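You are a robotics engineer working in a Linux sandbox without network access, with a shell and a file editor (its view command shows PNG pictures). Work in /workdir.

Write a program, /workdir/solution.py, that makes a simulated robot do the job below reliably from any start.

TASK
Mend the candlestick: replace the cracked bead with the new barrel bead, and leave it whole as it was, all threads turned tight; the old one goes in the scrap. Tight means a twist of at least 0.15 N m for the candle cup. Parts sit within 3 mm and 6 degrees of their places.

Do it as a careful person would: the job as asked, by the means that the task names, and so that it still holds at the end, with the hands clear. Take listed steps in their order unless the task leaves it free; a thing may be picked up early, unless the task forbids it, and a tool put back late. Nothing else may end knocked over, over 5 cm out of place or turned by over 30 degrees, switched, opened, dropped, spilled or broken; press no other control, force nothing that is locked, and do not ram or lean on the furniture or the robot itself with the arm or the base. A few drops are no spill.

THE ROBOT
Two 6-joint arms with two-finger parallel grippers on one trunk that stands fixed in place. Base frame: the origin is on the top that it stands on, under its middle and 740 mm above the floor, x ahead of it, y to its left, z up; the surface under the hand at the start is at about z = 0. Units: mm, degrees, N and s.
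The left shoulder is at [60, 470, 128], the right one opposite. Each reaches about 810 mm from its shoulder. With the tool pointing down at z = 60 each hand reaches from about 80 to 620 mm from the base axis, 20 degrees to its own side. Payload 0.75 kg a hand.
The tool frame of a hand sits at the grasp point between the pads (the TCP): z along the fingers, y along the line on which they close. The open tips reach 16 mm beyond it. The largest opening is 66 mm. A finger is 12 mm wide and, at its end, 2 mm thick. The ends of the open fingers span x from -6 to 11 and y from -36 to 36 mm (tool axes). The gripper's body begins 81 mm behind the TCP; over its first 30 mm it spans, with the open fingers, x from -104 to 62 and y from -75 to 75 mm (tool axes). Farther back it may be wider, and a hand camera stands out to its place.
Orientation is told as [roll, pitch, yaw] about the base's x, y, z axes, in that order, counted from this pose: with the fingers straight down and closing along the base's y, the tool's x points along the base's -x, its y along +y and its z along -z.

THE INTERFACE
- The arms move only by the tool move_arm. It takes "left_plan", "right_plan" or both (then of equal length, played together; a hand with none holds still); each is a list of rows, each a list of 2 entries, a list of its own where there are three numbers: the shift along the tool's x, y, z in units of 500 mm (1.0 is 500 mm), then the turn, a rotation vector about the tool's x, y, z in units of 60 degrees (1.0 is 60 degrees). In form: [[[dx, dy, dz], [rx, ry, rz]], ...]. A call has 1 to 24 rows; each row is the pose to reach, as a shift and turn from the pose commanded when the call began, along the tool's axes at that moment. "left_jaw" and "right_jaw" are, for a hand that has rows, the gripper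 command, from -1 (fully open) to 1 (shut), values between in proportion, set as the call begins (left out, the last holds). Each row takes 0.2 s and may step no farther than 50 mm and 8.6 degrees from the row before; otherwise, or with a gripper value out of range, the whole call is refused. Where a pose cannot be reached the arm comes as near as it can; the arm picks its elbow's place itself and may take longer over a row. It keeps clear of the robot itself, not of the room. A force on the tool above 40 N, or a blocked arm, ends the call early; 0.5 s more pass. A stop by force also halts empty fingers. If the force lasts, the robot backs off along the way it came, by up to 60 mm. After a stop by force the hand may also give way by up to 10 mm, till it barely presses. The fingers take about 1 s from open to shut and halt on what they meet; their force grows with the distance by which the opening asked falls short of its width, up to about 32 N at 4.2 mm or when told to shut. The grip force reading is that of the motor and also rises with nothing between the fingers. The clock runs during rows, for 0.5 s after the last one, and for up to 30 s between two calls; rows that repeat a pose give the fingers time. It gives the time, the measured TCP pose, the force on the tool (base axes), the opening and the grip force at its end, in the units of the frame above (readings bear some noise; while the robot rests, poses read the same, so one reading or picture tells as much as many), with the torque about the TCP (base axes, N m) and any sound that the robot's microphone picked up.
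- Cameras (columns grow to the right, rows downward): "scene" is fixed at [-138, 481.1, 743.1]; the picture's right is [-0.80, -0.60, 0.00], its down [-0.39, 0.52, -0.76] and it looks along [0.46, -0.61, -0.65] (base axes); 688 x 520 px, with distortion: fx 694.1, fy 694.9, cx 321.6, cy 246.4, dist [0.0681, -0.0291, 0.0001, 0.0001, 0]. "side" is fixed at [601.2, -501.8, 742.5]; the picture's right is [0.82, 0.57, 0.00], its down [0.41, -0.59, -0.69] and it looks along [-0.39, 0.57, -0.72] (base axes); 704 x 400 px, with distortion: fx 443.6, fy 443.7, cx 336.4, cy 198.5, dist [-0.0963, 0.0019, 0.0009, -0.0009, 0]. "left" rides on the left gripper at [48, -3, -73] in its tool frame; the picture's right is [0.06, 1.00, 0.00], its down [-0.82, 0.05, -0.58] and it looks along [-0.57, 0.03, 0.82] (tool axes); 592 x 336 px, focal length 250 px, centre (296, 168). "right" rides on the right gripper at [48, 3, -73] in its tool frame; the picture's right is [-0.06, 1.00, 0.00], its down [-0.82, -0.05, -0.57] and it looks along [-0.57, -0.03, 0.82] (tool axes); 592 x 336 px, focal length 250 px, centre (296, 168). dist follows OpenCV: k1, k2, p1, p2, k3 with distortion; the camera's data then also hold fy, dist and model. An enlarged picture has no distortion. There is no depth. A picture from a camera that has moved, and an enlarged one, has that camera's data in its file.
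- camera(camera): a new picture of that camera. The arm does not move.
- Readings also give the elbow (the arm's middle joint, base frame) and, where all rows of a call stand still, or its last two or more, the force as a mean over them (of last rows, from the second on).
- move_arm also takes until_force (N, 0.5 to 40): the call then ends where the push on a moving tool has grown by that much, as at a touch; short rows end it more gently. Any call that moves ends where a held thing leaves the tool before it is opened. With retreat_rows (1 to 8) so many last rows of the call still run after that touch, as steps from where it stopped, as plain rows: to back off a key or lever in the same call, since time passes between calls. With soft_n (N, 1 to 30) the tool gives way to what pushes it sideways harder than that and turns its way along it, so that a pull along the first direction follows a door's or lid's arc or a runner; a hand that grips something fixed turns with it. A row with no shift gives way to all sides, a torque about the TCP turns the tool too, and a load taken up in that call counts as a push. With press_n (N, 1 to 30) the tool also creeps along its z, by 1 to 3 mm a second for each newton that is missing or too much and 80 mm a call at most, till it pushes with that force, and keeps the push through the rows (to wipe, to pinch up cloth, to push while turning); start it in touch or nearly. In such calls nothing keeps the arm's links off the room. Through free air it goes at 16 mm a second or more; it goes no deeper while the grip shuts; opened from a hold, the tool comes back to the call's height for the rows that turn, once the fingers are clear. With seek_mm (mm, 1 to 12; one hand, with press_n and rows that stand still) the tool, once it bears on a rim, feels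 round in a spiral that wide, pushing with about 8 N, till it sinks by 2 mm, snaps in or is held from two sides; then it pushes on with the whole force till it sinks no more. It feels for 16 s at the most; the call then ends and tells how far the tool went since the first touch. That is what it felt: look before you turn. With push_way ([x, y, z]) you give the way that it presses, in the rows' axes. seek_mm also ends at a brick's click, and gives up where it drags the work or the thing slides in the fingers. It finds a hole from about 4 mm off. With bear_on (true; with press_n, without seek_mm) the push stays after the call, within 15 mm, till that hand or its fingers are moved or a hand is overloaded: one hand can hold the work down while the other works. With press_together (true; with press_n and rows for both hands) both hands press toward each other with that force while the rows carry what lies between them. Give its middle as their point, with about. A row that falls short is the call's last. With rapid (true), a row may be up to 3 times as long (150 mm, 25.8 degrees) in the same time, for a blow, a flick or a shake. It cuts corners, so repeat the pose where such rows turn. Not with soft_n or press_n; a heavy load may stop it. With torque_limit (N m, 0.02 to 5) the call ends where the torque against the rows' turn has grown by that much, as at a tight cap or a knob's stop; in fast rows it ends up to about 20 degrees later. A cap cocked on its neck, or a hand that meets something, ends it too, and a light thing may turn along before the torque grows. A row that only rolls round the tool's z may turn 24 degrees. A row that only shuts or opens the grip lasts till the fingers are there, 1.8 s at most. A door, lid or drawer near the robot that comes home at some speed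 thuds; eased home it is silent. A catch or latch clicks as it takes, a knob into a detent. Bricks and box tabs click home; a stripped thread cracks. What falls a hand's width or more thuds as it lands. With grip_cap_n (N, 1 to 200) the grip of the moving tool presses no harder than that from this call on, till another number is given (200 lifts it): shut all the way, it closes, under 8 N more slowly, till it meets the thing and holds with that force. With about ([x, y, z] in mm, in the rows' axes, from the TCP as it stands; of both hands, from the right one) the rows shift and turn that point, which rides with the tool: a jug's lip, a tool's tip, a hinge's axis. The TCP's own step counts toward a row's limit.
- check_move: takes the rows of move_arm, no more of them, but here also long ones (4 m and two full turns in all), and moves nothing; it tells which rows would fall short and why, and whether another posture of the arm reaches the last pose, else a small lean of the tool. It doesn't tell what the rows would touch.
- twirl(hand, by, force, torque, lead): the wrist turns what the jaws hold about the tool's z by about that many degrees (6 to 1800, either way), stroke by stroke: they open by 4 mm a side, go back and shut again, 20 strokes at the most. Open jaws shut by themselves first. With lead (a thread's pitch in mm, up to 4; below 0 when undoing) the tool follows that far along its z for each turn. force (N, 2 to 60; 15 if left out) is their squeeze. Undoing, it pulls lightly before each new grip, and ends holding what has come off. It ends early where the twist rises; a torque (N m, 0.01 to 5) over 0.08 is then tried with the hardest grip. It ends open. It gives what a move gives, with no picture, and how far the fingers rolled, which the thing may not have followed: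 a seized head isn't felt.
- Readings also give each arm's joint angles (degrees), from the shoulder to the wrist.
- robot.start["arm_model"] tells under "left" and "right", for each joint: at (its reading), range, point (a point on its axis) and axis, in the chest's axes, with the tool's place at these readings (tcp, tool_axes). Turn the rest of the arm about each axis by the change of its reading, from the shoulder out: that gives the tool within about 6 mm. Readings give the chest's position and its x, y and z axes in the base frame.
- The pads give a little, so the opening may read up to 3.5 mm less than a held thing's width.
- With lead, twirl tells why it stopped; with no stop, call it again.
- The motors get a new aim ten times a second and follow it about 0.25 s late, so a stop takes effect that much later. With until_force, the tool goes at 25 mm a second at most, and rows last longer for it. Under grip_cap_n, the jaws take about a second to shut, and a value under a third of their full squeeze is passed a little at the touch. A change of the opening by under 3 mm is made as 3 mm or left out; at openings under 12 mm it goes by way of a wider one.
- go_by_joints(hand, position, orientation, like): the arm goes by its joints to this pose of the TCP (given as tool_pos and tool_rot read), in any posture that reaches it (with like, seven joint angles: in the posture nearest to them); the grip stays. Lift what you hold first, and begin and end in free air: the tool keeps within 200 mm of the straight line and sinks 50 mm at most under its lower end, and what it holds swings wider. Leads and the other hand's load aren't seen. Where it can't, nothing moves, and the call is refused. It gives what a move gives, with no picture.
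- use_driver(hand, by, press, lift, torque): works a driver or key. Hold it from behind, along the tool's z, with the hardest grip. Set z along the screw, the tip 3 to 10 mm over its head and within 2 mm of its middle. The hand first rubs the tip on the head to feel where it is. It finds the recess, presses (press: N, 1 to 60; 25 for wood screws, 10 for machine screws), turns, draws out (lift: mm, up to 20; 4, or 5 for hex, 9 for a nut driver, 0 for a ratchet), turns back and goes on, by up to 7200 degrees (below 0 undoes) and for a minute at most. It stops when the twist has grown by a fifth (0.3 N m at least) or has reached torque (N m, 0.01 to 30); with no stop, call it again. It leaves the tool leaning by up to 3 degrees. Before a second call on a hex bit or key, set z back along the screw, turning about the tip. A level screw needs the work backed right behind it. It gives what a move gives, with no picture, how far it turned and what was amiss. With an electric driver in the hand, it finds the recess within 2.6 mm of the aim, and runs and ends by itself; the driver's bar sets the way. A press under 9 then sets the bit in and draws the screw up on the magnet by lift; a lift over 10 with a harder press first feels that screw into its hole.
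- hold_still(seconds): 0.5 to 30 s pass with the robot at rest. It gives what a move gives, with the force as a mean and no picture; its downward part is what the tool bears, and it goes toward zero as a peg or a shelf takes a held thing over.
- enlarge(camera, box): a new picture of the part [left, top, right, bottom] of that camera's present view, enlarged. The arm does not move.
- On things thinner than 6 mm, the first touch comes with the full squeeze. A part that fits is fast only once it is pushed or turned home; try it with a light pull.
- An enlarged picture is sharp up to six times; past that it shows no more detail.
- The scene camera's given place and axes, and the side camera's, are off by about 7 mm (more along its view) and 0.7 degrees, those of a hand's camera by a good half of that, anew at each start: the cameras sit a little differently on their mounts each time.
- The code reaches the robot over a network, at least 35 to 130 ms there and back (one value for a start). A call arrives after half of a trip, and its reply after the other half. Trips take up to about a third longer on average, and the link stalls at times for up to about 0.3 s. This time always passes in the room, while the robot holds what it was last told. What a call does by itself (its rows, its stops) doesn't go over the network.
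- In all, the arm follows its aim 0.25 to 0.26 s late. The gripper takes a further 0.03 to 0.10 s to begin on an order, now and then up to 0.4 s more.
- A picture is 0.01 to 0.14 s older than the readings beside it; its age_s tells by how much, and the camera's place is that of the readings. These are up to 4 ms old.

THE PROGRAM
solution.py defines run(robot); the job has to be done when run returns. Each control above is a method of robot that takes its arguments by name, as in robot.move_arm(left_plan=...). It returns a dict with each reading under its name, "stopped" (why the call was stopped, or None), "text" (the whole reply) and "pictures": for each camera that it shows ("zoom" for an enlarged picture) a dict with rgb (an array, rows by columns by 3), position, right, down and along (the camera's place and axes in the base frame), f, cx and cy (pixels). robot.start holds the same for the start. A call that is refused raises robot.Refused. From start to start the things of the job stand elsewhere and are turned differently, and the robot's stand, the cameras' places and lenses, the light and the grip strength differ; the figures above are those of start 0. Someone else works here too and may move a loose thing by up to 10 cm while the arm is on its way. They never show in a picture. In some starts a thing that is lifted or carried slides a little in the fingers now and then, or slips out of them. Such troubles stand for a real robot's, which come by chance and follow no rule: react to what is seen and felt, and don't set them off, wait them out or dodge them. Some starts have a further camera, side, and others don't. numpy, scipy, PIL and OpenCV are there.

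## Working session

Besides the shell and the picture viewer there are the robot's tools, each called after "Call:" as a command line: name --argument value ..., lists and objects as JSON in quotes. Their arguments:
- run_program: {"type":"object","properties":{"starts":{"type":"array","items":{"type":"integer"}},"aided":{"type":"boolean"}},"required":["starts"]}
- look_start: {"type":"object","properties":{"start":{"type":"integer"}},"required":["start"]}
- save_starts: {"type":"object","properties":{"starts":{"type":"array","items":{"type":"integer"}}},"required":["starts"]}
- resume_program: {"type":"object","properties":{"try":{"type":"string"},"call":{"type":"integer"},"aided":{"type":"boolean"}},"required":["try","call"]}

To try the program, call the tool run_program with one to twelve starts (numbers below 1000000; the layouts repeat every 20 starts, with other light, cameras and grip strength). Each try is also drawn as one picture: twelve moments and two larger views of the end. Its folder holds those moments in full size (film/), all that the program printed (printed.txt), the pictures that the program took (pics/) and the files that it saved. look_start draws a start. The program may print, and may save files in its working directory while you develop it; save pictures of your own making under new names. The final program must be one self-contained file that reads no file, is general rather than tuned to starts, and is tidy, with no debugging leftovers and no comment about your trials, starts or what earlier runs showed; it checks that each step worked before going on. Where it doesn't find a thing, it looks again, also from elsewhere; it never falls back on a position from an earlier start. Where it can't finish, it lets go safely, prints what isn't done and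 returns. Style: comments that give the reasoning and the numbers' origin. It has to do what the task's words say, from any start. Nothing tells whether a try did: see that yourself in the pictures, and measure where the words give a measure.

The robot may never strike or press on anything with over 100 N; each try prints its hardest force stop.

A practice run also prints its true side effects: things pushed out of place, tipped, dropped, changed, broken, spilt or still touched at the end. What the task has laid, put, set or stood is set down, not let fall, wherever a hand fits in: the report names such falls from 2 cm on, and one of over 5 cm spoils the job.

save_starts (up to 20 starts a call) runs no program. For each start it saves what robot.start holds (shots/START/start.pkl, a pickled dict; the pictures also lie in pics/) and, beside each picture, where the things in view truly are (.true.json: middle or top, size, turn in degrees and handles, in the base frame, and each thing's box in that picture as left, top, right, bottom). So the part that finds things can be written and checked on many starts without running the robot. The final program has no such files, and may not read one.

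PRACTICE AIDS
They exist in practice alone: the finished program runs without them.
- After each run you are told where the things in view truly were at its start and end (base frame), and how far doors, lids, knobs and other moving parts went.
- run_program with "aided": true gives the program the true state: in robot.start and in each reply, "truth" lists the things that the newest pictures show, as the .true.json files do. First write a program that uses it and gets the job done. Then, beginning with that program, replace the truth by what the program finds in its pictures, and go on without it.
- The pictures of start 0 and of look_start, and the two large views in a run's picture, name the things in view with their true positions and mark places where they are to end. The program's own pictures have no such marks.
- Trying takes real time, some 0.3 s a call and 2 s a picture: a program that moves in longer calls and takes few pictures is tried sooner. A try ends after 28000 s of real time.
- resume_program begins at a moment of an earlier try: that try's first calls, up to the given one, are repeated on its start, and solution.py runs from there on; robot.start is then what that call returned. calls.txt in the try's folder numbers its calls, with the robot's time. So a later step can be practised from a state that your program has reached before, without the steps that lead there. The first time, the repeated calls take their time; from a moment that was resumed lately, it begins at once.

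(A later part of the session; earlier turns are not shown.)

```bash
cd /workdir && cat src/a_geom.py src/c_arm.py
```

```text
import cv2
import numpy as np

UP = np.array([0.0, 0.0, 1.0])
DEG = np.pi / 180


class Trouble(Exception):
    """A step could not be done, nor put right."""


class Setback(Exception):
    """A step went wrong in a way that a fresh look and another try may put right."""


# ---------------------------------------------------------------- geometry

def norm(v):
    return np.linalg.norm(v, axis=-1)


def unit(v):
    return v / (norm(v)[..., None] + 1e-12)


def ramp(x, zero, one):
    return np.clip((x - zero) / (one - zero), 0, 1)


def rotation(vector):
    return cv2.Rodrigues(np.asarray(vector, float))[0]


def rotvec(matrix):
    return cv2.Rodrigues(np.ascontiguousarray(matrix))[0].ravel()


def squared_up(axes):
    """The rotation nearest to three rounded axes."""
    u, _, vt = np.linalg.svd(np.array(axes, float).T)
    return u @ vt


def angle(a, b):
    return np.arccos(np.clip(unit(a) @ unit(b), -1, 1)) / DEG


def heading(v):
    return np.arctan2(v[1], v[0]) / DEG


def level(azimuth):
    return np.array([np.cos(azimuth * DEG), np.sin(azimuth * DEG), 0.0])


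def tipped(tilt, azimuth):
    """Axes whose z leans by some degrees towards an azimuth."""
    return rotation(level(azimuth + 90) * tilt * DEG)


def from_rpy(roll, pitch, yaw):
    """Tool axes, as columns, from the interface's three angles."""
    return (rotation([0, 0, yaw * DEG]) @ rotation([0, pitch * DEG, 0])
            @ rotation([roll * DEG, 0, 0]) @ np.diag([-1.0, 1.0, -1.0]))


def to_rpy(tool):
    m = tool @ np.diag([-1.0, 1.0, -1.0])
    return [np.arctan2(m[2, 1], m[2, 2]) / DEG, -np.arcsin(m[2, 0]) / DEG, np.arctan2(m[1, 0], m[0, 0]) / DEG]


def turn_between(a, b):
    """The least rotation that takes direction a to b."""
    return rotation(unit(np.cross(a, b)) * angle(a, b) * DEG)


def hand_axes(azimuth, lean):
    """Fingers down, leaning forward along an azimuth; the jaws close level."""
    return from_rpy(0, -lean, azimuth)


def turns_about(point, axes=np.eye(3)):
    """Twists (turn, shift at the origin) of unit turns about lines through a point."""
    return np.vstack([axes, np.cross(point, axes.T).T])


def shifts_along(axes=np.eye(3)):
    return np.vstack([np.zeros((3, 3)), axes])


# ---------------------------------------------------------------- the parts

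def rounded(radius, end_radius, height, power):
    """Profile of a bead with flat ends: power 2 gives a ball, power 1 a barrel."""
    t = np.linspace(-1, 1, 11)
    r = (radius ** power - (radius ** power - end_radius ** power) * t * t) ** (1 / power)
    return np.c_[r, (t + 1) * height / 2]


# Every part is turned about its bore. Each is given as convex pieces: a colour
# and a profile of (radius, height above the part's underside) in mm, measured
# from the parts' outlines in enlarged pictures.
SHAPES = {
    'foot': [('brass', [(56.1, 0), (56.1, 7.4), (50.5, 11.3), (14, 22)])],
    'green': [('green', rounded(20.2, 12.9, 32, 2))],
    'spacer': [('brass', [(11.5, 0), (13.35, 1.8), (13.35, 10.2), (11.5, 12)])],
    'barrel': [('blue', rounded(18.0, 12.6, 30, 1))],
    'orange': [('orange', rounded(17.0, 10.4, 27, 2))],
    'purple': [('purple', [(8.75, 0), (14.5, 6), (14.5, 14), (8.75, 20)])],
    'pan': [('brass', [(10, 0), (24.9, 2.9), (27.8, 5.1), (27.8, 14)])],
    'cup': [('brass', [(8.9, 0), (8.9, 11)]),
            ('brass', [(8.9, 11), (14.4, 15), (14.4, 35.7)]),
            ('brass', [(14.4, 35.7), (15.9, 38.4), (15.9, 40)])],
    'rod': [('steel', [(3, 0), (3, 175), (2, 176)])],
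}
RING = np.array([level(a) for a in np.arange(0, 360, 6)])


class Piece:
    """A convex solid of revolution, set at a height on its body's axis."""

    def __init__(self, colour, profile, height):
        self.colour = colour
        self.r, self.z = (np.array(profile, float) + [0, height]).T
        self.points = (self.r[:, None, None] * RING + self.z[:, None, None] * UP).reshape(-1, 3)
        # A sparser cloud, some 8 mm apart, for keeping clear of it.
        heights = np.linspace(self.z[0], self.z[-1], int((self.z[-1] - self.z[0]) / 7) + 2)
        self.skin = np.vstack([r * RING[::int(np.clip(75 / r, 2, 15))] + z * UP
                               for r, z in zip(np.interp(heights, self.z, self.r), heights)])

    def contains(self, local):
        radius = np.interp(local[..., 2], self.z, self.r, left=0, right=0)
        return local[..., 0] ** 2 + local[..., 1] ** 2 < radius ** 2


# ---------------------------------------------------------------- what is believed

class Belief:
    """One Gaussian over all that is unsure: the arms' and cameras' errors and the things' places."""

    def __init__(self):
        self.x, self.cov = np.zeros(0), np.zeros((0, 0))

    def add(self, sigma):
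        slots = len(self.x) + np.arange(len(sigma))
        self.x = np.pad(self.x, (0, len(sigma)))
        self.cov = np.pad(self.cov, (0, len(sigma)))
        self.reset(slots, 0, sigma)
        return slots

    def reset(self, slots, value, sigma):
        self.x[slots] = value
        self.cov[slots, :] = 0
        self.cov[:, slots] = 0
        self.cov[slots, slots] = np.square(sigma)

    def widen(self, slots, sigma):
        self.cov[slots, slots] += np.square(sigma)

    def spread(self, slots, twists):
        """Twists that belong to some slots, as columns of the whole state."""
        out = np.zeros((6, len(self.x)))
        out[:, slots] = twists
        return out


class Body:
    """A thing turned about its z axis. It rests in the room, or rides in a hand or on another body."""

    def __init__(self, belief, name, shapes):
        self.belief, self.name = belief, name
        self.slots = belief.add(np.ones(6))
        self.pieces = [Piece(colour, profile, height) for shape, height in shapes for colour, profile in SHAPES[shape]]
        self.skin = np.vstack([piece.skin for piece in self.pieces])
        self.height = max(piece.z[-1] for piece in self.pieces)
        self.radius = max(piece.r.max() for piece in self.pieces)
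        self.axes, self.holder, self.known = np.eye(3), None, False

    def put(self, base, sigma, tilt, axes=np.eye(3), holder=None):
        """Starts afresh from a pose in the room; the sigmas are in mm and degrees."""
        self.set_pose(base, axes, holder)
        self.belief.reset(self.slots, self.belief.x[self.slots], np.r_[np.full(3, tilt * DEG), np.ones(3) * sigma])

    def set_pose(self, base, axes, holder):
        middle = base + axes[:, 2] * self.height / 2
        if holder:
            origin, frame = holder.pose()
            middle, axes = frame.T @ (middle - origin), frame.T @ axes
        self.axes, self.holder, self.known = axes, holder, True
        self.belief.x[self.slots] = np.r_[0, 0, 0, middle]

    def hand_over(self, holder):
        """Changes what it rides with, keeping all that is known of its pose."""
        before = self.twists()
        self.set_pose(*self.pose(), holder)
        after = self.twists()
        own = after[:, self.slots].copy()
        after[:, self.slots] = 0
        change = np.eye(len(self.belief.x))
        change[self.slots] = np.linalg.solve(own, before - after)
        self.belief.cov = change @ self.belief.cov @ change.T

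    def stand_at(self, z):
        """It has settled upright on a level."""
        self.axes = np.eye(3)
        self.belief.reset(self.slots[[0, 1, 2, 5]], [0, 0, 0, z + self.height / 2], [0.02 * DEG] * 3 + [0.05])

    def unsettle(self, sigma, tilt=0.0):
        self.belief.widen(self.slots, np.r_[np.full(3, tilt * DEG), np.ones(3) * sigma])

    def pose(self):
        """The middle of the underside and the axes, in the room."""
        x = self.belief.x[self.slots]
        axes = rotation(x[:3]) @ self.axes
        base = x[3:] - axes[:, 2] * self.height / 2
        if self.holder:
            origin, frame = self.holder.pose()
            return origin + frame @ base, frame @ axes
        return base, axes

    def at(self, height=0.0):
        base, axes = self.pose()
        return base + height * axes[:, 2]

    def axis(self):
        return self.pose()[1][:, 2]

    def cloud(self):
        base, axes = self.pose()
        return base + self.skin @ axes.T

    def lowest(self):
        return self.cloud()[:, 2].min()

    def twists(self):
        frame = self.holder.pose()[1] if self.holder else np.eye(3)
        own = np.hstack([turns_about(self.at(self.height / 2), frame), shifts_along(frame)])
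        return self.belief.spread(self.slots, own) + (self.holder.twists() if self.holder else 0)


# ---------------------------------------------------------------- the hand's shape

# Least and greatest corners, in tool axes, of the fingers' rail, the bracket,
# the wrist and the camera: the interface's spans, split up by the hand's pictures.
HAND_BOXES = np.array([[(-30, -75, -111), (34, 75, -81)], [(-104, -38, -140), (34, 38, -81)],
                       [(-36, -42, -240), (36, 42, -111)], [(30, -22, -111), (66, 22, -62)]], float)
FINGER_TIP = 16.0


def hand_distance(points, opening, boxes=HAND_BOXES):
    """How far points (tool axes) are from the hand. Each finger is a wedge."""
    back, out = FINGER_TIP - points[..., 2], abs(points[..., 1]) - opening / 2
    distance = np.max([-back, back - 97, -out, 0.92 * (out - np.clip(2 + 0.42 * back, 2, 25)),
                       0.93 * (abs(points[..., 0] - 2.5) - np.clip(8.5 + 0.36 * back, 8.5, 28))], 0)
    for low, high in boxes:
        distance = np.minimum(distance, norm(np.maximum(np.maximum(low - points, points - high), 0)))
    return distance


def hand_corners(opening):
    boxes = [(box[i, 0], box[j, 1], box[k, 2]) for box in HAND_BOXES for i, j, k in np.ndindex(2, 2, 2)]
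    fingers = [(2.5 + i * half, j * (opening / 2 + thick), z)
               for half, thick, z in ((28, 25, -38), (8.5, 2, FINGER_TIP)) for i in (-1, 1) for j in (-1, 1)]
    return np.array(boxes + fingers)


# ---------------------------------------------------------------- the arms

JOINTS = [0, 1, 3, 4, 5, 6]        # the interface lists a seventh, which is locked
FULL_OPENING = 66.0
FULL_GRIP = 200.0                  # the cap on the grip's force that lifts any cap


class Arm:
    """One arm: where it truly is, and how to make it go where it should."""

    def __init__(self, robot, belief, name):
        self.robot, self.belief, self.name = robot, belief, name
        self.side = 1 if name == 'left' else -1
        model, start = robot.start['arm_model'][name], robot.start
        chest, chest_axes = np.array(start['chest position']), squared_up(start['chest axes'])
        self.zero = np.array(model['at'])[JOINTS] * DEG
        self.limits = np.array(model['range'])[JOINTS] * DEG
        self.pivots = chest + np.array(model['point'])[JOINTS] @ chest_axes.T
        self.hinges = unit(np.array(model['axis'])[JOINTS] @ chest_axes.T)
        self.zero_pose = chest + chest_axes @ model['tcp'], chest_axes @ squared_up(model['tool_axes'])
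        self.shoulder = self.pivots[1]
        # The hand's camera in tool axes, as the interface gives it.
        self.lens = np.array([47.7, -2.85 * self.side, -73.1])
        self.lens_axes = squared_up([[0.06 * self.side, 0.9982, 0], [-0.8165, 0.049 * self.side, -0.5752],
                                     [-0.574, 0.0345 * self.side, 0.818]])
        # Why the readings are off: the joints' zeros (most at the wrist), bending
        # under weight, how the arm stands, how the camera sits, and a small
        # remainder that is new at every pose.
        self.offsets = belief.add(np.array([1, 0.7, 0.7, 3, 2.5, 2]) * DEG)
        self.bending = belief.add(np.array([0.02, 0.25, 0.4, 1, 1, 0.02]) * DEG)
        self.stand = belief.add([0.5 * DEG] * 3 + [3] * 3)
        self.mount = belief.add([0.45 * DEG] * 3 + [6] * 3)
        self.remainder = belief.add([0.08 * DEG] * 3 + [0.3] * 3)
        # Why a joint rests off its command (degrees): sag per unit of load, half
        # the width of its friction band, that band's growth with the arm's reach,
        # and a drifting rest. These starting values are refined at every move.
        self.lag = np.array([[0, 0.28, 0, 0], [0.44, 0.02, 0.31, 0], [0.38, 0.16, 0.17, 0],
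                             [1.3, 0.15, 0, 0], [0.8, 0.17, 0, 0], [0, 0.2, 0, 0]]) * DEG
        self.lag_cov = np.tile(np.diag(np.array([0.05, 0.06, 0.03, 0.3]) * DEG) ** 2, (6, 1, 1))
        self.q, self.bias, self.way = self.zero.copy(), np.zeros(6), np.zeros(6)
        self.jaw, self.other, self.pose_key = -1.0, None, None
        self.read(start)
        self.command = self.command_for(self.q, self.way)

    # -- kinematics

    def chain(self, q):
        """TCP, tool axes, and each joint's point and axis, at these joint angles."""
        turn, shift, pivots, hinges = np.eye(3), np.zeros(3), np.empty((6, 3)), np.empty((6, 3))
        for j in range(6):
            pivots[j], hinges[j] = turn @ self.pivots[j] + shift, turn @ self.hinges[j]
            turn = turn @ rotation(self.hinges[j] * (q[j] - self.zero[j]))
            shift = pivots[j] - turn @ self.pivots[j]
        return turn @ self.zero_pose[0] + shift, turn @ self.zero_pose[1], pivots, hinges

    def solve(self, tcp, tool, q):
        """Joint angles near q that give a pose, and by how many mm they miss it."""
        q = q.copy()
        for _ in range(40):
            at, axes, pivots, hinges = self.chain(q)
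            miss = np.r_[tcp - at, 200 * rotvec(tool @ axes.T)]
            if norm(miss) < 0.01:
                break
            jacobian = np.vstack([np.cross(hinges, at - pivots).T, 200 * hinges.T])
            step = np.linalg.solve(jacobian.T @ jacobian + 4 * np.eye(6), jacobian.T @ miss)
            q += step * min(1, 0.3 / abs(step).max())
        return q, norm(miss)

    def weight_on(self, q):
        """The arm's own weight on each joint, in units of a 300 mm lever."""
        tcp, _, pivots, hinges = self.chain(q)
        lever = np.cross(UP, hinges)
        return sum(share * ((point - pivots) * lever).sum(1) * (np.arange(6) <= last)
                   for point, share, last in ((pivots[2], 0.3, 1), (pivots[4], 0.7, 2), (tcp, 0.7, 4))) / -300

    def true_chain(self, q):
        x = self.belief.x
        tcp, tool, pivots, hinges = self.chain(q + x[self.offsets] + x[self.bending] * self.weight_on(q))
        turn = rotation(x[self.stand[:3]])
        shift = self.shoulder + x[self.stand[3:]] - turn @ self.shoulder
        return turn @ tcp + shift, turn @ tool, pivots @ turn.T + shift, hinges @ turn.T

    def readings_for(self, tcp, tool, near):
        """The joint readings at which the hand truly has this pose, and by how much they miss."""
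        x = self.belief.x
        turn = rotation(x[self.stand[:3]])
        q, miss = self.solve(self.shoulder + turn.T @ (tcp - self.shoulder - x[self.stand[3:]]),
                             turn.T @ tool, near + x[self.offsets])
        return q - x[self.offsets] - x[self.bending] * self.weight_on(q - x[self.offsets]), miss

    def posture(self, tcp, tool, elbow=22):
        """Readings for a pose, elbow up and wrist bent down; None if it is out of easy reach.

        The straighter the elbow, the less exactly the hand follows, so fine work asks for more bend.
        """
        bearing = heading(tcp - 150 * tool[:, 2] - self.shoulder)
        roll = (heading(np.cross(tool[:, 1], UP)) - bearing + 180) % 360 - 180
        q, miss = self.readings_for(tcp, tool, np.array([-self.side * bearing, 0, 85, 0, 60, self.side * roll]) * DEG)
        return q if miss < 0.5 and self.easy(q) and q[2] > elbow * DEG else None

    def easy(self, q):
        """Off the joints' stops, and neither elbow nor wrist straight, where the arm loses a freedom."""
        return ((q > self.limits[:, 0] + 4 * DEG).all() and (q < self.limits[:, 1] - 4 * DEG).all()
                and q[2] > 22 * DEG and q[4] > 12 * DEG and abs(q[3]) < 100 * DEG)

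    def pose(self):
        """The true TCP and tool axes, as far as is known."""
        key = self.q.tobytes() + self.belief.x[self.offsets[0]:self.remainder[-1] + 1].tobytes()
        if key != self.pose_key:
            tcp, tool, _, _ = self.true_chain(self.q)
            x = self.belief.x[self.remainder]
            self.pose_key, self.pose_now = key, (tcp + x[3:], rotation(x[:3]) @ tool)
        return self.pose_now

    def twists(self):
        """How the tool's pose depends on the belief."""
        tcp, _, pivots, hinges = self.true_chain(self.q)
        joints = np.vstack([hinges.T, np.cross(pivots, hinges).T])
        return self.belief.spread(
            np.r_[self.offsets, self.bending, self.stand, self.remainder],
            np.hstack([joints, joints * self.weight_on(self.q), turns_about(self.shoulder), shifts_along(),
                       turns_about(tcp), shifts_along()]))

    def camera_pose(self, view=None):
        tcp, tool = self.pose()
        x = self.belief.x[self.mount]
        return tcp + tool @ (self.lens + x[3:]), tool @ rotation(x[:3]) @ self.lens_axes

    def camera_twists(self, view):
        tool = self.pose()[1]
        return self.twists() + self.belief.spread(self.mount, np.hstack([turns_about(view.place, tool), shifts_along(tool)]))

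    # -- readings

    def read(self, reply):
        self.reply, self.opening = reply, reply[self.name + '_grip_width']
        told = self.solve(np.array(reply[self.name + '_tool_pos']), from_rpy(*reply[self.name + '_tool_rot']),
                          np.array(reply[self.name + '_joint angles'])[JOINTS] * DEG)[0]
        if abs(told + self.bias - self.q).max() > 0.5 * DEG:
            self.belief.reset(self.remainder, 0, [0.08 * DEG] * 3 + [0.3] * 3)
            self.belief.widen(self.offsets, 0.01 * DEG)
        self.q = told + self.bias

    def read_view(self, view):
        """A picture carries the camera's place, which is a fresher reading of the arm."""
        tool = view.given_axes @ self.lens_axes.T
        q = self.solve(view.given_place - tool @ self.lens, tool, self.q)[0]
        note('reread', self, q)
        self.q, self.bias = q, self.bias + 0.25 * (q - self.q)

    def twist(self):
        """Torque (N m) about the vertical, from the last joint alone, as the others' friction is far greater.

        It is above zero when turning clockwise is resisted.
        """
        along = self.chain(self.q)[1][:, 2]
        return along @ self.reply[self.name + '_ft_torque'] / along[2]

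    # -- moving

    def lag_terms(self, q, way):
        weight = self.weight_on(q)
        return np.c_[weight, -way, -way * abs(weight[1]), np.ones(6)]

    def command_for(self, q, way):
        """The command at which the joints come to rest at q, each arriving the given way (-1, 0, 1)."""
        return q - (self.lag * self.lag_terms(q, way)).sum(1)

    def learn_lag(self):
        terms = self.lag_terms(self.q, self.way)
        self.lag_cov[:, 3, 3] += (0.04 * DEG) ** 2
        for j in np.flatnonzero(self.way):
            spread = self.lag_cov[j] @ terms[j]
            gain = spread / (terms[j] @ spread + (0.1 * DEG) ** 2)
            self.lag[j] += gain * (self.q[j] - self.command[j] - self.lag[j] @ terms[j])
            self.lag_cov[j] -= np.outer(gain, spread)

    def take_reply(self, reply):
        self.read(reply)
        self.other.read(reply)
        note('move', self, reply)

    def anchor(self):
        """Rows count from the commanded pose, which isn't told at the start or after a stop: sets it outright."""
        self.way = np.zeros(6)
        self.command = self.command_for(self.q, self.way)
        tcp, tool = self.chain(self.command)[:2]
        try:
            self.take_reply(self.robot.go_by_joints(hand=self.name, position=tcp.tolist(), orientation=to_rpy(tool),
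                                                    like=np.insert(self.command / DEG, 2, 0).tolist()))
        except self.robot.Refused:
            self.lag_cov[:, 3, 3] += (0.5 * DEG) ** 2

    def send(self, commands, **options):
        """Plays commanded joint angles as rows."""
        for first in range(0, len(commands), 24):
            tcp, tool = self.chain(self.command)[:2]
            rows = []
            for q in commands[first:first + 24]:
                at, axes = self.chain(q)[:2]
                rows.append([(tool.T @ (at - tcp) / 500).tolist(), (rotvec(tool.T @ axes) / (60 * DEG)).tolist()])
            reply = self.robot.move_arm(**{self.name + '_plan': rows, self.name + '_jaw': self.jaw}, **options)
            self.command = q
            self.take_reply(reply)
            if reply['stopped'] or 'short by' in reply['text']:
                self.anchor()
                raise Setback('the %s arm was stopped: %s' % (self.name, reply['stopped'] or 'out of reach'))

    def follow(self, path, free=True):
        """Goes through joint readings, one a row, leading each joint by its friction band."""
        commands, last = [], self.q
        for q in path:
            moves = abs(q - last) > 0.06 * DEG
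            self.way = np.where(moves, np.sign(q - last), self.way)
            last = np.where(moves, q, last)
            commands.append(self.command_for(q, self.way))
        self.send(self.paced(commands + commands[-1:]))
        if free:
            self.learn_lag()

    def paced(self, commands):
        """Splits steps that would pass a row's limits of 50 mm and 8.6 degrees."""
        out, last = [], self.command
        for q in commands:
            (a, a_axes), (b, b_axes) = self.chain(last)[:2], self.chain(q)[:2]
            count = int(max(norm(b - a) / 44, norm(rotvec(a_axes.T @ b_axes)) / (7.5 * DEG))) + 1
            out += [last + (q - last) * k / count for k in range(1, count + 1)]
            last = q
        return out

    def swing(self, postures):
        """Goes through postures by the joints, easing in and out of each so as not to cut corners."""
        path = []
        for a, b in zip([self.q] + postures, postures):
            count = int(max(norm(self.chain(b)[0] - self.chain(a)[0]) / 30, abs(b - a).max() / (5.5 * DEG))) + 2
            t = np.arange(1, count + 1) / count
            path += [a + (b - a) * k for k in 0.3 * t + 0.7 * t * t * (3 - 2 * t)]
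        self.follow(path)

    def glide(self, tcp, tool, step=10, free=True):
        """Goes along a straight line, slowing at the end so as not to overshoot."""
        at, axes = self.pose()
        remainder = at - self.true_chain(self.q)[0]
        turn = rotvec(tool @ axes.T)
        length, left = max(norm(tcp - at), 120 * norm(turn)), [0.0, 1.0]
        while left[-1] < length:
            left.append(left[-1] + min(step, left[-1] + 1))
        path = [self.q]
        for t in 1 - np.array(left[-2::-1]) / left[-1]:
            q, miss = self.readings_for(at + t * (tcp - at) - remainder, rotation(t * turn) @ axes, path[-1])
            if miss > 0.5:
                raise Setback('the %s arm cannot reach that far' % self.name)
            path.append(q)
        self.follow(path[1:], free)

    def shift(self, by, **options):
        tcp, tool = self.pose()
        self.glide(tcp + by, tool, **options)

    def settle(self, tcp, tool, within, tries=3):
        """Goes to a pose and corrects it until it is met within so many mm, sideways; height may be twice as far off."""
        for _ in range(tries):
            self.glide(tcp, tool)
            if norm((self.pose()[0] - tcp) * [1, 1, 0.5]) < within:
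                break

    def relax(self, q=None):
        """Sets each command in the middle of its friction band, so that the arm neither creeps nor pushes."""
        self.way = np.zeros(6)
        self.send(self.paced([self.command_for(self.q if q is None else q, self.way)]))

    def press_down(self, depth):
        """Aims some mm below what the hand rests on; the soft arm then presses with about 1.3 N a mm."""
        tcp, tool = self.true_chain(self.q)[:2]
        self.relax(self.readings_for(tcp - depth * UP, tool, self.q)[0])

    def roll_to(self, angle):
        """Turns the last joint alone to an angle in degrees; such rows may step 24 degrees."""
        goal = np.r_[self.command[:5], angle * DEG]
        count = int(abs(goal[5] - self.command[5]) / (23 * DEG)) + 1
        self.send([self.command + (goal - self.command) * min(k / count, 1) for k in range(1, count + 2)])

    def open_to(self, opening):
        """Sets the opening for the next move."""
        self.jaw = float(np.clip(1 - 2 * opening / FULL_OPENING, -1, 1))

    def set_jaws(self, opening, squeeze=FULL_GRIP):
        """Opens or shuts the jaws where the hand stands."""
        self.open_to(opening)
        self.send([self.command], grip_cap_n=squeeze)
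```

```bash
cd /workdir && cat src/d_bench.py
```

```text
# ---------------------------------------------------------------- the bench

ROD_TOP = 176.0
PAD_MIDDLE = 2.5                   # tool x midway across the fingertips, which span -6 to 11 mm
BOARD_TOP, TRAY_FLOOR = 6.0, 4.0
HOVER = 42.0                       # how far back along the fingers a hand looks before it takes a part


class Part(Body):
    """A part that goes on the rod, and how a hand holds it."""

    def __init__(self, belief, name, shape, seat, grip_height, grip_depth, leans):
        super().__init__(belief, name, [(shape, 0)])
        self.seat, self.grip_height, self.leans, self.width = seat, grip_height, leans, 2 * self.radius
        self.grip_point = np.array([PAD_MIDDLE, 0, grip_depth])
        self.colour = self.pieces[0].colour
        self.hover = HOVER if leans[0] else 25
        self.reversible = shape not in ('pan', 'cup')

    def tumbled(self):
        return self.holder is None and angle(self.axis(), UP) > 8


class Bench:
    """Both arms, the cameras and what stands on the table: looking at it and moving among it."""

    def __init__(self, robot):
        self.robot, self.belief = robot, Belief()
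        self.left, self.right = self.arms = [Arm(robot, self.belief, name) for name in ('left', 'right')]
        self.left.other, self.right.other = self.right, self.left
        self.fixed = [FixedCamera(self.belief, name) for name in ('scene', 'side') if name in robot.start['pictures']]
        self.frames = {camera: View(robot.start['pictures'][camera.name], camera) for camera in self.fixed + self.arms}
        # What lies under the cracked bead stays on the rod and counts as the stick.
        self.stick = Body(self.belief, 'candlestick', [('foot', 0), ('rod', 0), ('green', 30), ('spacer', 62)])
        # Seats are heights on the stick. Each grip keeps the fingertips a millimetre
        # or more above whatever the part rests on. The barrel sits so low that the
        # hand must lean, or the rod's tip would meet its body.
        self.cup = Part(self.belief, 'candle cup', 'cup', 168, 32, 0, [0, 15, 25, 33, 40])
        self.upper_parts = [Part(self.belief, 'drip pan', 'pan', 163, 9.5, 10.5, [15, 25, 33, 40]),
                            Part(self.belief, 'purple bead', 'purple', 143, 10, 9, [15, 25, 33, 40]),
                            Part(self.belief, 'orange bead', 'orange', 116, 13.5, 6, [15, 25, 33, 40]),
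                            Part(self.belief, 'spacer', 'spacer', 104, 6.5, 12, [15, 25, 33, 40])]
        self.old_bead, self.new_bead = (Part(self.belief, name, 'barrel', 74, 15, 7.5, [29, 36, 43])
                                        for name in ('cracked bead', 'new bead'))
        self.cup.grip_point[0] = 0     # on the wrist's axis, so that rolling turns it in place
        self.parts = [self.cup, *self.upper_parts, self.old_bead, self.new_bead]
        self.board, self.tray = Rectangle('board', (240, 200), BOARD_TOP, 1), Rectangle('scrap tray', (110, 90), 22, 2)
        self.bare, self.free_to, self.surveyed = np.zeros(PLAN.shape[:2]), np.inf, False
        for arm in self.arms:
            arm.rest = arm.posture(np.array([190, 300 * arm.side, 280.0]), hand_axes(-30 * arm.side, 5))

    def bodies(self):
        return [body for body in [self.stick] + self.parts if body.known]

    def riders(self, holder):
        return [body for body in self.bodies() if body.holder is holder]

    def ground(self, point):
        """The height of what a thing at this place rests on."""
        for rectangle, z in ((self.tray, TRAY_FLOOR), (self.board, BOARD_TOP)):
            if rectangle.middle is not None and rectangle.beyond(point) < 0:
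                return z
        return 0.0

    # -- looking

    def picture(self, camera, points=None, margin=10):
        """A picture, enlarged to some points and a margin in mm if they are given."""
        if points is None:
            picture = self.robot.camera(camera=camera.name)['pictures'][camera.name]
        else:
            frame = self.frames[camera].refresh()
            uv, pad = frame.pixel(points), 4 + margin * frame.f / max(frame.depth(points).mean(), 50)
            low = np.clip(uv.min(0) - pad, 0, frame.size - 40)
            high = np.clip(uv.max(0) + pad, low + 40, frame.size)
            picture = self.robot.enlarge(camera=camera.name, box=[int(v) for v in (*low, *high)])['pictures']['zoom']
        view = View(picture, camera)
        if camera in self.arms:
            camera.read_view(view)
        return view.refresh()

    def close_ups(self, wanted, cameras, margin=10):
        points = np.vstack([body.cloud() for owner in wanted for body in [owner] + self.riders(owner)])
        return [self.picture(camera, points, margin) for camera in cameras]

    def fit(self, views, wanted, **limits):
        return fit(self.belief, views, wanted, self.bodies(), self.arms, **limits)

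    def look(self, wanted, cameras, margin=10):
        """Measures bodies where they are expected, then allowing for a shift. Tells whether they were there."""
        views = self.close_ups(wanted, cameras, margin)
        if self.fit(views, wanted):
            return True
        for body in wanted:
            if body.holder in self.arms:
                body.unsettle([6, 0.3, 6], 8)
            elif body.holder is None:
                body.unsettle([6, 6, 0])
        return bool(self.fit(views, wanted, least=0.45))

    def viewpoint(self, arm, target, turn, lean, distance, gap=25):
        """A posture from which a hand's camera sees a point, as near to the wished one as reach allows."""
        bearing = heading(target - arm.shoulder)
        for more_lean, more_distance, share in ((0, 0, 1), (10, 0, 1), (10, 30, 0.7), (20, 40, 0.6), (-10, 0, 1),
                                                (25, 80, 0.4), (10, 120, 0.3), (30, 140, 0), (-20, -40, 0.5)):
            tool = hand_axes(bearing + turn * share, min(lean + more_lean, 42))
            q = arm.posture(target - tool @ (arm.lens_axes[:, 2] * (distance + more_distance) + arm.lens), tool)
            if q is not None and self.clearance(arm, q, self.obstacles(arm), FULL_OPENING) > gap:
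                return q
        return None

    # -- keeping clear

    def obstacles(self, arm, without=()):
        """Points on all that an arm must keep clear of, the other arm and the trunk's foot included."""
        without = [arm, *self.riders(arm), *without]
        clouds = [body.cloud() for body in self.bodies() if body not in without and body.holder not in without]
        clouds += [55 * RING[::5] + z * UP for z in (30, 70)]
        if arm.other not in without:
            tcp, tool, pivots, _ = arm.other.true_chain(arm.other.q)
            clouds.append(tcp + hand_corners(FULL_OPENING) @ tool.T)
            clouds.append((np.linspace([pivots[2], pivots[4]], [pivots[4], tcp], 7)[:, :, None] + 35 * RING[::10]).reshape(-1, 3))
        if self.tray.middle is not None:
            clouds.append(self.tray.rim())
        return np.vstack(clouds)

    def front(self):
        """The x up to which the table is known to be free: just past the job's own things."""
        clouds = [rectangle.rim() for rectangle in (self.board, self.tray) if rectangle.middle is not None]
        clouds += [body.cloud() for body in self.bodies() if body.holder is None]
        return np.vstack(clouds)[:, 0].max() + 15 if self.board.middle is not None else np.inf

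    def clearance(self, arm, q, obstacles, opening, at_work=False):
        """The least gap (mm) between an arm in a posture, with what it holds, and all else.

        At work, the fingertips and what they hold are meant to be down on the table.
        """
        tcp, tool, pivots, _ = arm.true_chain(q)
        corners = tcp + hand_corners(opening) @ tool.T
        near = obstacles[norm(obstacles - tcp) < 330]
        forearm = np.linspace(pivots[2], pivots[4], 9)
        # The leaflet stands somewhere past the front, and leans away by 20 degrees or more.
        gaps = [hand_distance((near - tcp) @ tool, opening), norm(obstacles[::3, None] - forearm).ravel() - 40,
                self.free_to + 0.35 * corners[:, 2] - corners[:, 0], corners[:-4 if at_work else None, 2] - BOARD_TOP]
        at, axes = arm.pose()
        for body in [] if at_work else self.riders(arm):
            base, frame = body.pose()
            base, frame = tcp + tool @ axes.T @ (base - at), tool @ axes.T @ frame
            local = (near - base) @ frame
            gaps.append(np.max([norm(local[:, :2]) - body.radius, -local[:, 2], local[:, 2] - body.height], 0))
            gaps.append((base + body.skin @ frame.T)[:, 2] - BOARD_TOP)
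        return np.concatenate(gaps).min()

    def travel(self, arm, goal):
        """Takes an arm to a posture by the simplest route that keeps 20 mm clear of things, or nearly."""
        if abs(goal - arm.q).max() < 1.5 * DEG:
            return
        obstacles, opening = self.obstacles(arm), max(arm.opening, (1 - arm.jaw) * FULL_OPENING / 2)
        ends = [(arm.true_chain(q)[0], self.clearance(arm, q, obstacles, opening)) for q in (arm.q, goal)]

        def moved(q, by):
            tcp, tool = arm.true_chain(q)[:2]
            q, miss = arm.readings_for(tcp + by, tool, q)
            return q if miss < 0.5 and arm.easy(q) else None

        def raised(q, rise):
            return moved(q, rise * unit(UP - arm.true_chain(q)[1][:, 2]))

        def spare(route):
            gaps = []
            for a, b in zip([arm.q] + route, route):
                count = int(max(norm(arm.chain(a)[0] - arm.chain(b)[0]) / 15, abs(a - b).max() / (4 * DEG))) + 2
                for q in np.linspace(a, b, count)[1:]:
                    # Close to either end, the gap that the end itself has will do.
                    tcp = arm.true_chain(q)[0]
                    need = min(20, *(gap - 2 + 0.2 * norm(tcp - end) for end, gap in ends))
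                    gaps.append(self.clearance(arm, q, obstacles, opening) - need)
            return min(gaps)

        def routes():
            yield []
            # The higher end first steps out level, towards the lower one.
            (high, top), (_, low) = sorted(zip((arm.q, goal), (tcp for tcp, _ in ends)), key=lambda end: -end[1][2])
            for share in (0.4, 0.7, 1):
                yield [moved(high, share * (low - top) * [1, 1, 0])]
            for rise in (40, 90, 160, 240):
                a, b = raised(arm.q, rise), raised(goal, rise)
                yield from ([b], [a], [a, b])
            for rise in (0, 40, 90):
                yield [raised(arm.q, rise), arm.rest, raised(goal, rise)]

        best = -12, None
        for route in routes():
            if all(q is not None for q in route):
                best = max(best, (spare(route + [goal]), route), key=lambda option: option[0])
                if best[0] >= 0:
                    break
        if best[1] is None:
            raise Setback('no clear way for the %s arm' % arm.name)
        note('route', arm.name, len(best[1]), round(best[0], 1), [int(gap) for _, gap in ends])
        arm.swing(best[1] + [goal])

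    def rest(self, arm):
        self.travel(arm, arm.rest)

    def make_room(self, arm, point):
        """Sends the other arm away if it is near where this one is to work."""
        if norm((arm.other.pose()[0] - point)[:2]) < 330:
            self.rest(arm.other)

    def watch_rod(self):
        """Sets the left hand where its camera sees the rod from the side."""
        q = self.viewpoint(self.left, self.stick.at(135), 0, 36, 310)
        if q is not None and abs(q - self.left.q).max() > 4 * DEG:
            self.travel(self.left, q)
            self.left.relax()

    # -- finding things

    def overviews(self):
        """Yields pictures from all cameras; each time the hands look from somewhere else."""
        for x, y, turn in ((None,) * 3, (200, 130, 25), (150, 400, -35), (330, 250, 50)):
            for arm in self.arms:
                if not self.riders(arm):
                    q = arm.rest if x is None else arm.posture(np.array([x, y * arm.side, 300.0]), hand_axes(-turn * arm.side, 0))
                    if q is not None:
                        self.travel(arm, q)
            yield [self.picture(camera) for camera in self.fixed + self.arms]

    def find_stick(self, views):
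        """Looks for the green bead, and tries whether the whole stick stands there."""
        for view in views:
            for place in blobs(view, 'green', 46, 20)[:4]:
                if 100 < place[0] < 560 and abs(place[1]) < 420:
                    self.stick.put(place * [1, 1, 0], [20, 20, 0.01], 0.02)
                    if self.fit(self.close_ups([self.stick], [view.camera], 35), [self.stick], least=0.45):
                        return True
        return False

    def stands_at(self, part, place, view, views):
        """Tries whether a part stands upright where a picture shows its colour."""
        part.put(place * [1, 1, 0] + self.ground(place) * UP, [10, 10, 0.05], 0.02)
        if not self.fit(self.close_ups([part], [view.camera], 25), [part], least=0.55):
            return False
        # Out there it may be a picture on the leaflet, which a second camera would see elsewhere.
        seconds = [other.camera for other in views if other is not view and other.refresh().shows(part.at(), 20)]
        return place[0] < self.free_to + 20 or any(self.fit(self.close_ups([part], [camera]), [part], least=0.55)
                                                   for camera in seconds)

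    def lies_at(self, part, place):
        """Looks at a place from above and from the room, and tries whether a lost part lies there."""
        others = [body for body in self.bodies() if body is not part]
        part.put(place * [1, 1, 0] + self.ground(place) * UP, 1, 1)
        hands = [arm for arm in (self.right, self.left) if not self.riders(arm)]
        for arm in hands:
            q = self.viewpoint(arm, place, 0, 0, 330, 60)
            if q is not None:
                self.travel(arm, q)
        cameras = [camera for camera in self.fixed + hands if self.frames[camera].refresh().shows(place, 12)]
        views = [view for view in self.close_ups([part], cameras, 25) if in_sight(view, part, others)]
        return len(views) > 1 and self.fit_any_way(part, place, views)

    def fit_any_way(self, part, place, views):
        """Tries each way that a part may rest at a place, and keeps the one that fits best.

        The right way meets about 0.9 of the outline, and some other thing under 0.7. A bead's
        outline is nearly round, so the way is also judged by where its bore shows.
        """
        before, fits = (self.belief.x.copy(), self.belief.cov.copy()), []

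        def attempt(axes, doubt):
            self.belief.x, self.belief.cov = before[0].copy(), before[1].copy()
            base = (place - axes[:, 2] * part.height / 2) * [1, 1, 0]
            part.put(base + (self.ground(place) - (part.skin @ axes[2]).min()) * UP, [8, 8, 3], doubt, axes)
            share = self.fit(views, [part], least=0.7)
            if share:
                marks = bore_marks(views, part, part.axis()[None])[0] if part.reversible else 0
                note('way', share, marks, angle(part.axis(), UP), heading(part.axis()))
                fits.append((share + 0.4 * marks, self.belief.x, self.belief.cov, axes))
            if fits:
                _, self.belief.x, self.belief.cov, part.axes = max(fits, key=lambda found: found[0])

        for way in [(0, 0), (180, 0)] + [(tilt, azimuth) for tilt in (90, 50) for azimuth in range(0, 360, 30)]:
            if not (part.reversible and way >= (90, 180)):
                attempt(tipped(*way), 15)
        if fits and part.reversible:
            ways = np.array([tipped(tilt, azimuth) for tilt in range(0, 91, 3) for azimuth in range(0, 360, 4)])
            attempt(ways[bore_marks(views, part, ways[:, :, 2]).argmax()], 1.5)
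            if part.axis()[2] < 0:
                part.axes = part.axes * [1, -1, -1]
        if fits and angle(part.axis(), UP) < 12 and abs(part.lowest() - self.ground(part.at())) < 3:
            part.stand_at(self.ground(part.at()))
        note('lies', part.name, bool(fits), part.at(part.height / 2), angle(part.axis(), UP), heading(part.axis()))
        return bool(fits)

    def find_part(self, part, views):
        """Looks for a part by its colour, and tries the places that no other thing explains.

        At first it stands upright. One that was lost may lie any way, likely near where it was last seen.
        """
        others, last = [body for body in self.bodies() if body is not part], part.at()
        places = [(place, view) for view in views
                  for place in blobs(view, part.colour, part.height / 2, part.radius, others)[:6]
                  if min(norm(place - arm.shoulder) for arm in self.arms) < 700]
        if self.surveyed:
            places = sorted((option for option in places if option[0][0] < self.free_to + 50),
                            key=lambda option: norm(option[0] - last) // 60)[:8]
        for k, (place, view) in enumerate(places):
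            if not self.surveyed:
                if self.stands_at(part, place, view, views):
                    return True
            elif all(norm(place - tried) > 12 for tried, _ in places[:k]) and self.lies_at(part, place):
                return True
        part.put(last, 1, 1)
        part.known = False
        return False

    def find(self, thing):
        for views in self.overviews():
            if thing in (self.board, self.tray):
                found = thing.find(views)
            else:
                found = self.find_stick(views) if thing is self.stick else self.find_part(thing, views[::-1])
            if found:
                return
        raise Trouble('the %s was not found' % thing.name)

    def calibrate(self, arm, viewpoints):
        """Learns an arm's errors by viewing the stick from several sides, and its camera's from the fingertips."""
        fingers = False
        for turn, lean, distance in viewpoints:
            q = self.viewpoint(arm, self.stick.at(110), turn, lean, distance)
            if q is None:
                continue
            self.travel(arm, q)
            if not fingers:
                tcp, tool = arm.pose()
                fingers = fit_fingers(self.belief, self.picture(arm, tcp + np.array([[5, 40, 5], [5, -40, 5]]) @ tool.T, 18))
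            doubt = np.sqrt(self.belief.cov[arm.offsets[4], arm.offsets[4]]) / DEG
            if not self.look([self.stick], [arm], 12 + 12 * doubt):
                self.find(self.stick)
        self.rest(arm)

    def survey(self):
        """Finds the stick, learns the arms' errors on it, and then finds the board, the tray and the new bead."""
        for arm in self.arms:
            arm.anchor()
        self.stick.put(np.zeros(3), 1, 1)
        for part in self.parts[:-1]:
            part.put(part.seat * UP, 0.2, 0.2, holder=self.stick)
        if not self.find_stick([self.frames[camera] for camera in self.fixed]):
            self.find(self.stick)
        self.rest(self.left)
        self.calibrate(self.right, ((0, 0, 300), (-60, 5, 270), (-30, 35, 220), (30, 35, 220), (60, 5, 270)))
        self.calibrate(self.left, ((0, 10, 320), (50, 10, 280), (-40, 30, 260)))
        views = next(self.overviews())
        self.fit([view for view in views if view.camera in self.fixed], [self.stick])
        self.bare = np.max([plan_view(view, 0)[0] for view in views], 0)
        for rectangle in (self.board, self.tray):
            if not rectangle.find(views):
                self.find(rectangle)
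        self.free_to = self.front()
        if not self.find_part(self.new_bead, views[::-1]):
            self.find(self.new_bead)
        self.free_to, self.surveyed = self.front(), True
```

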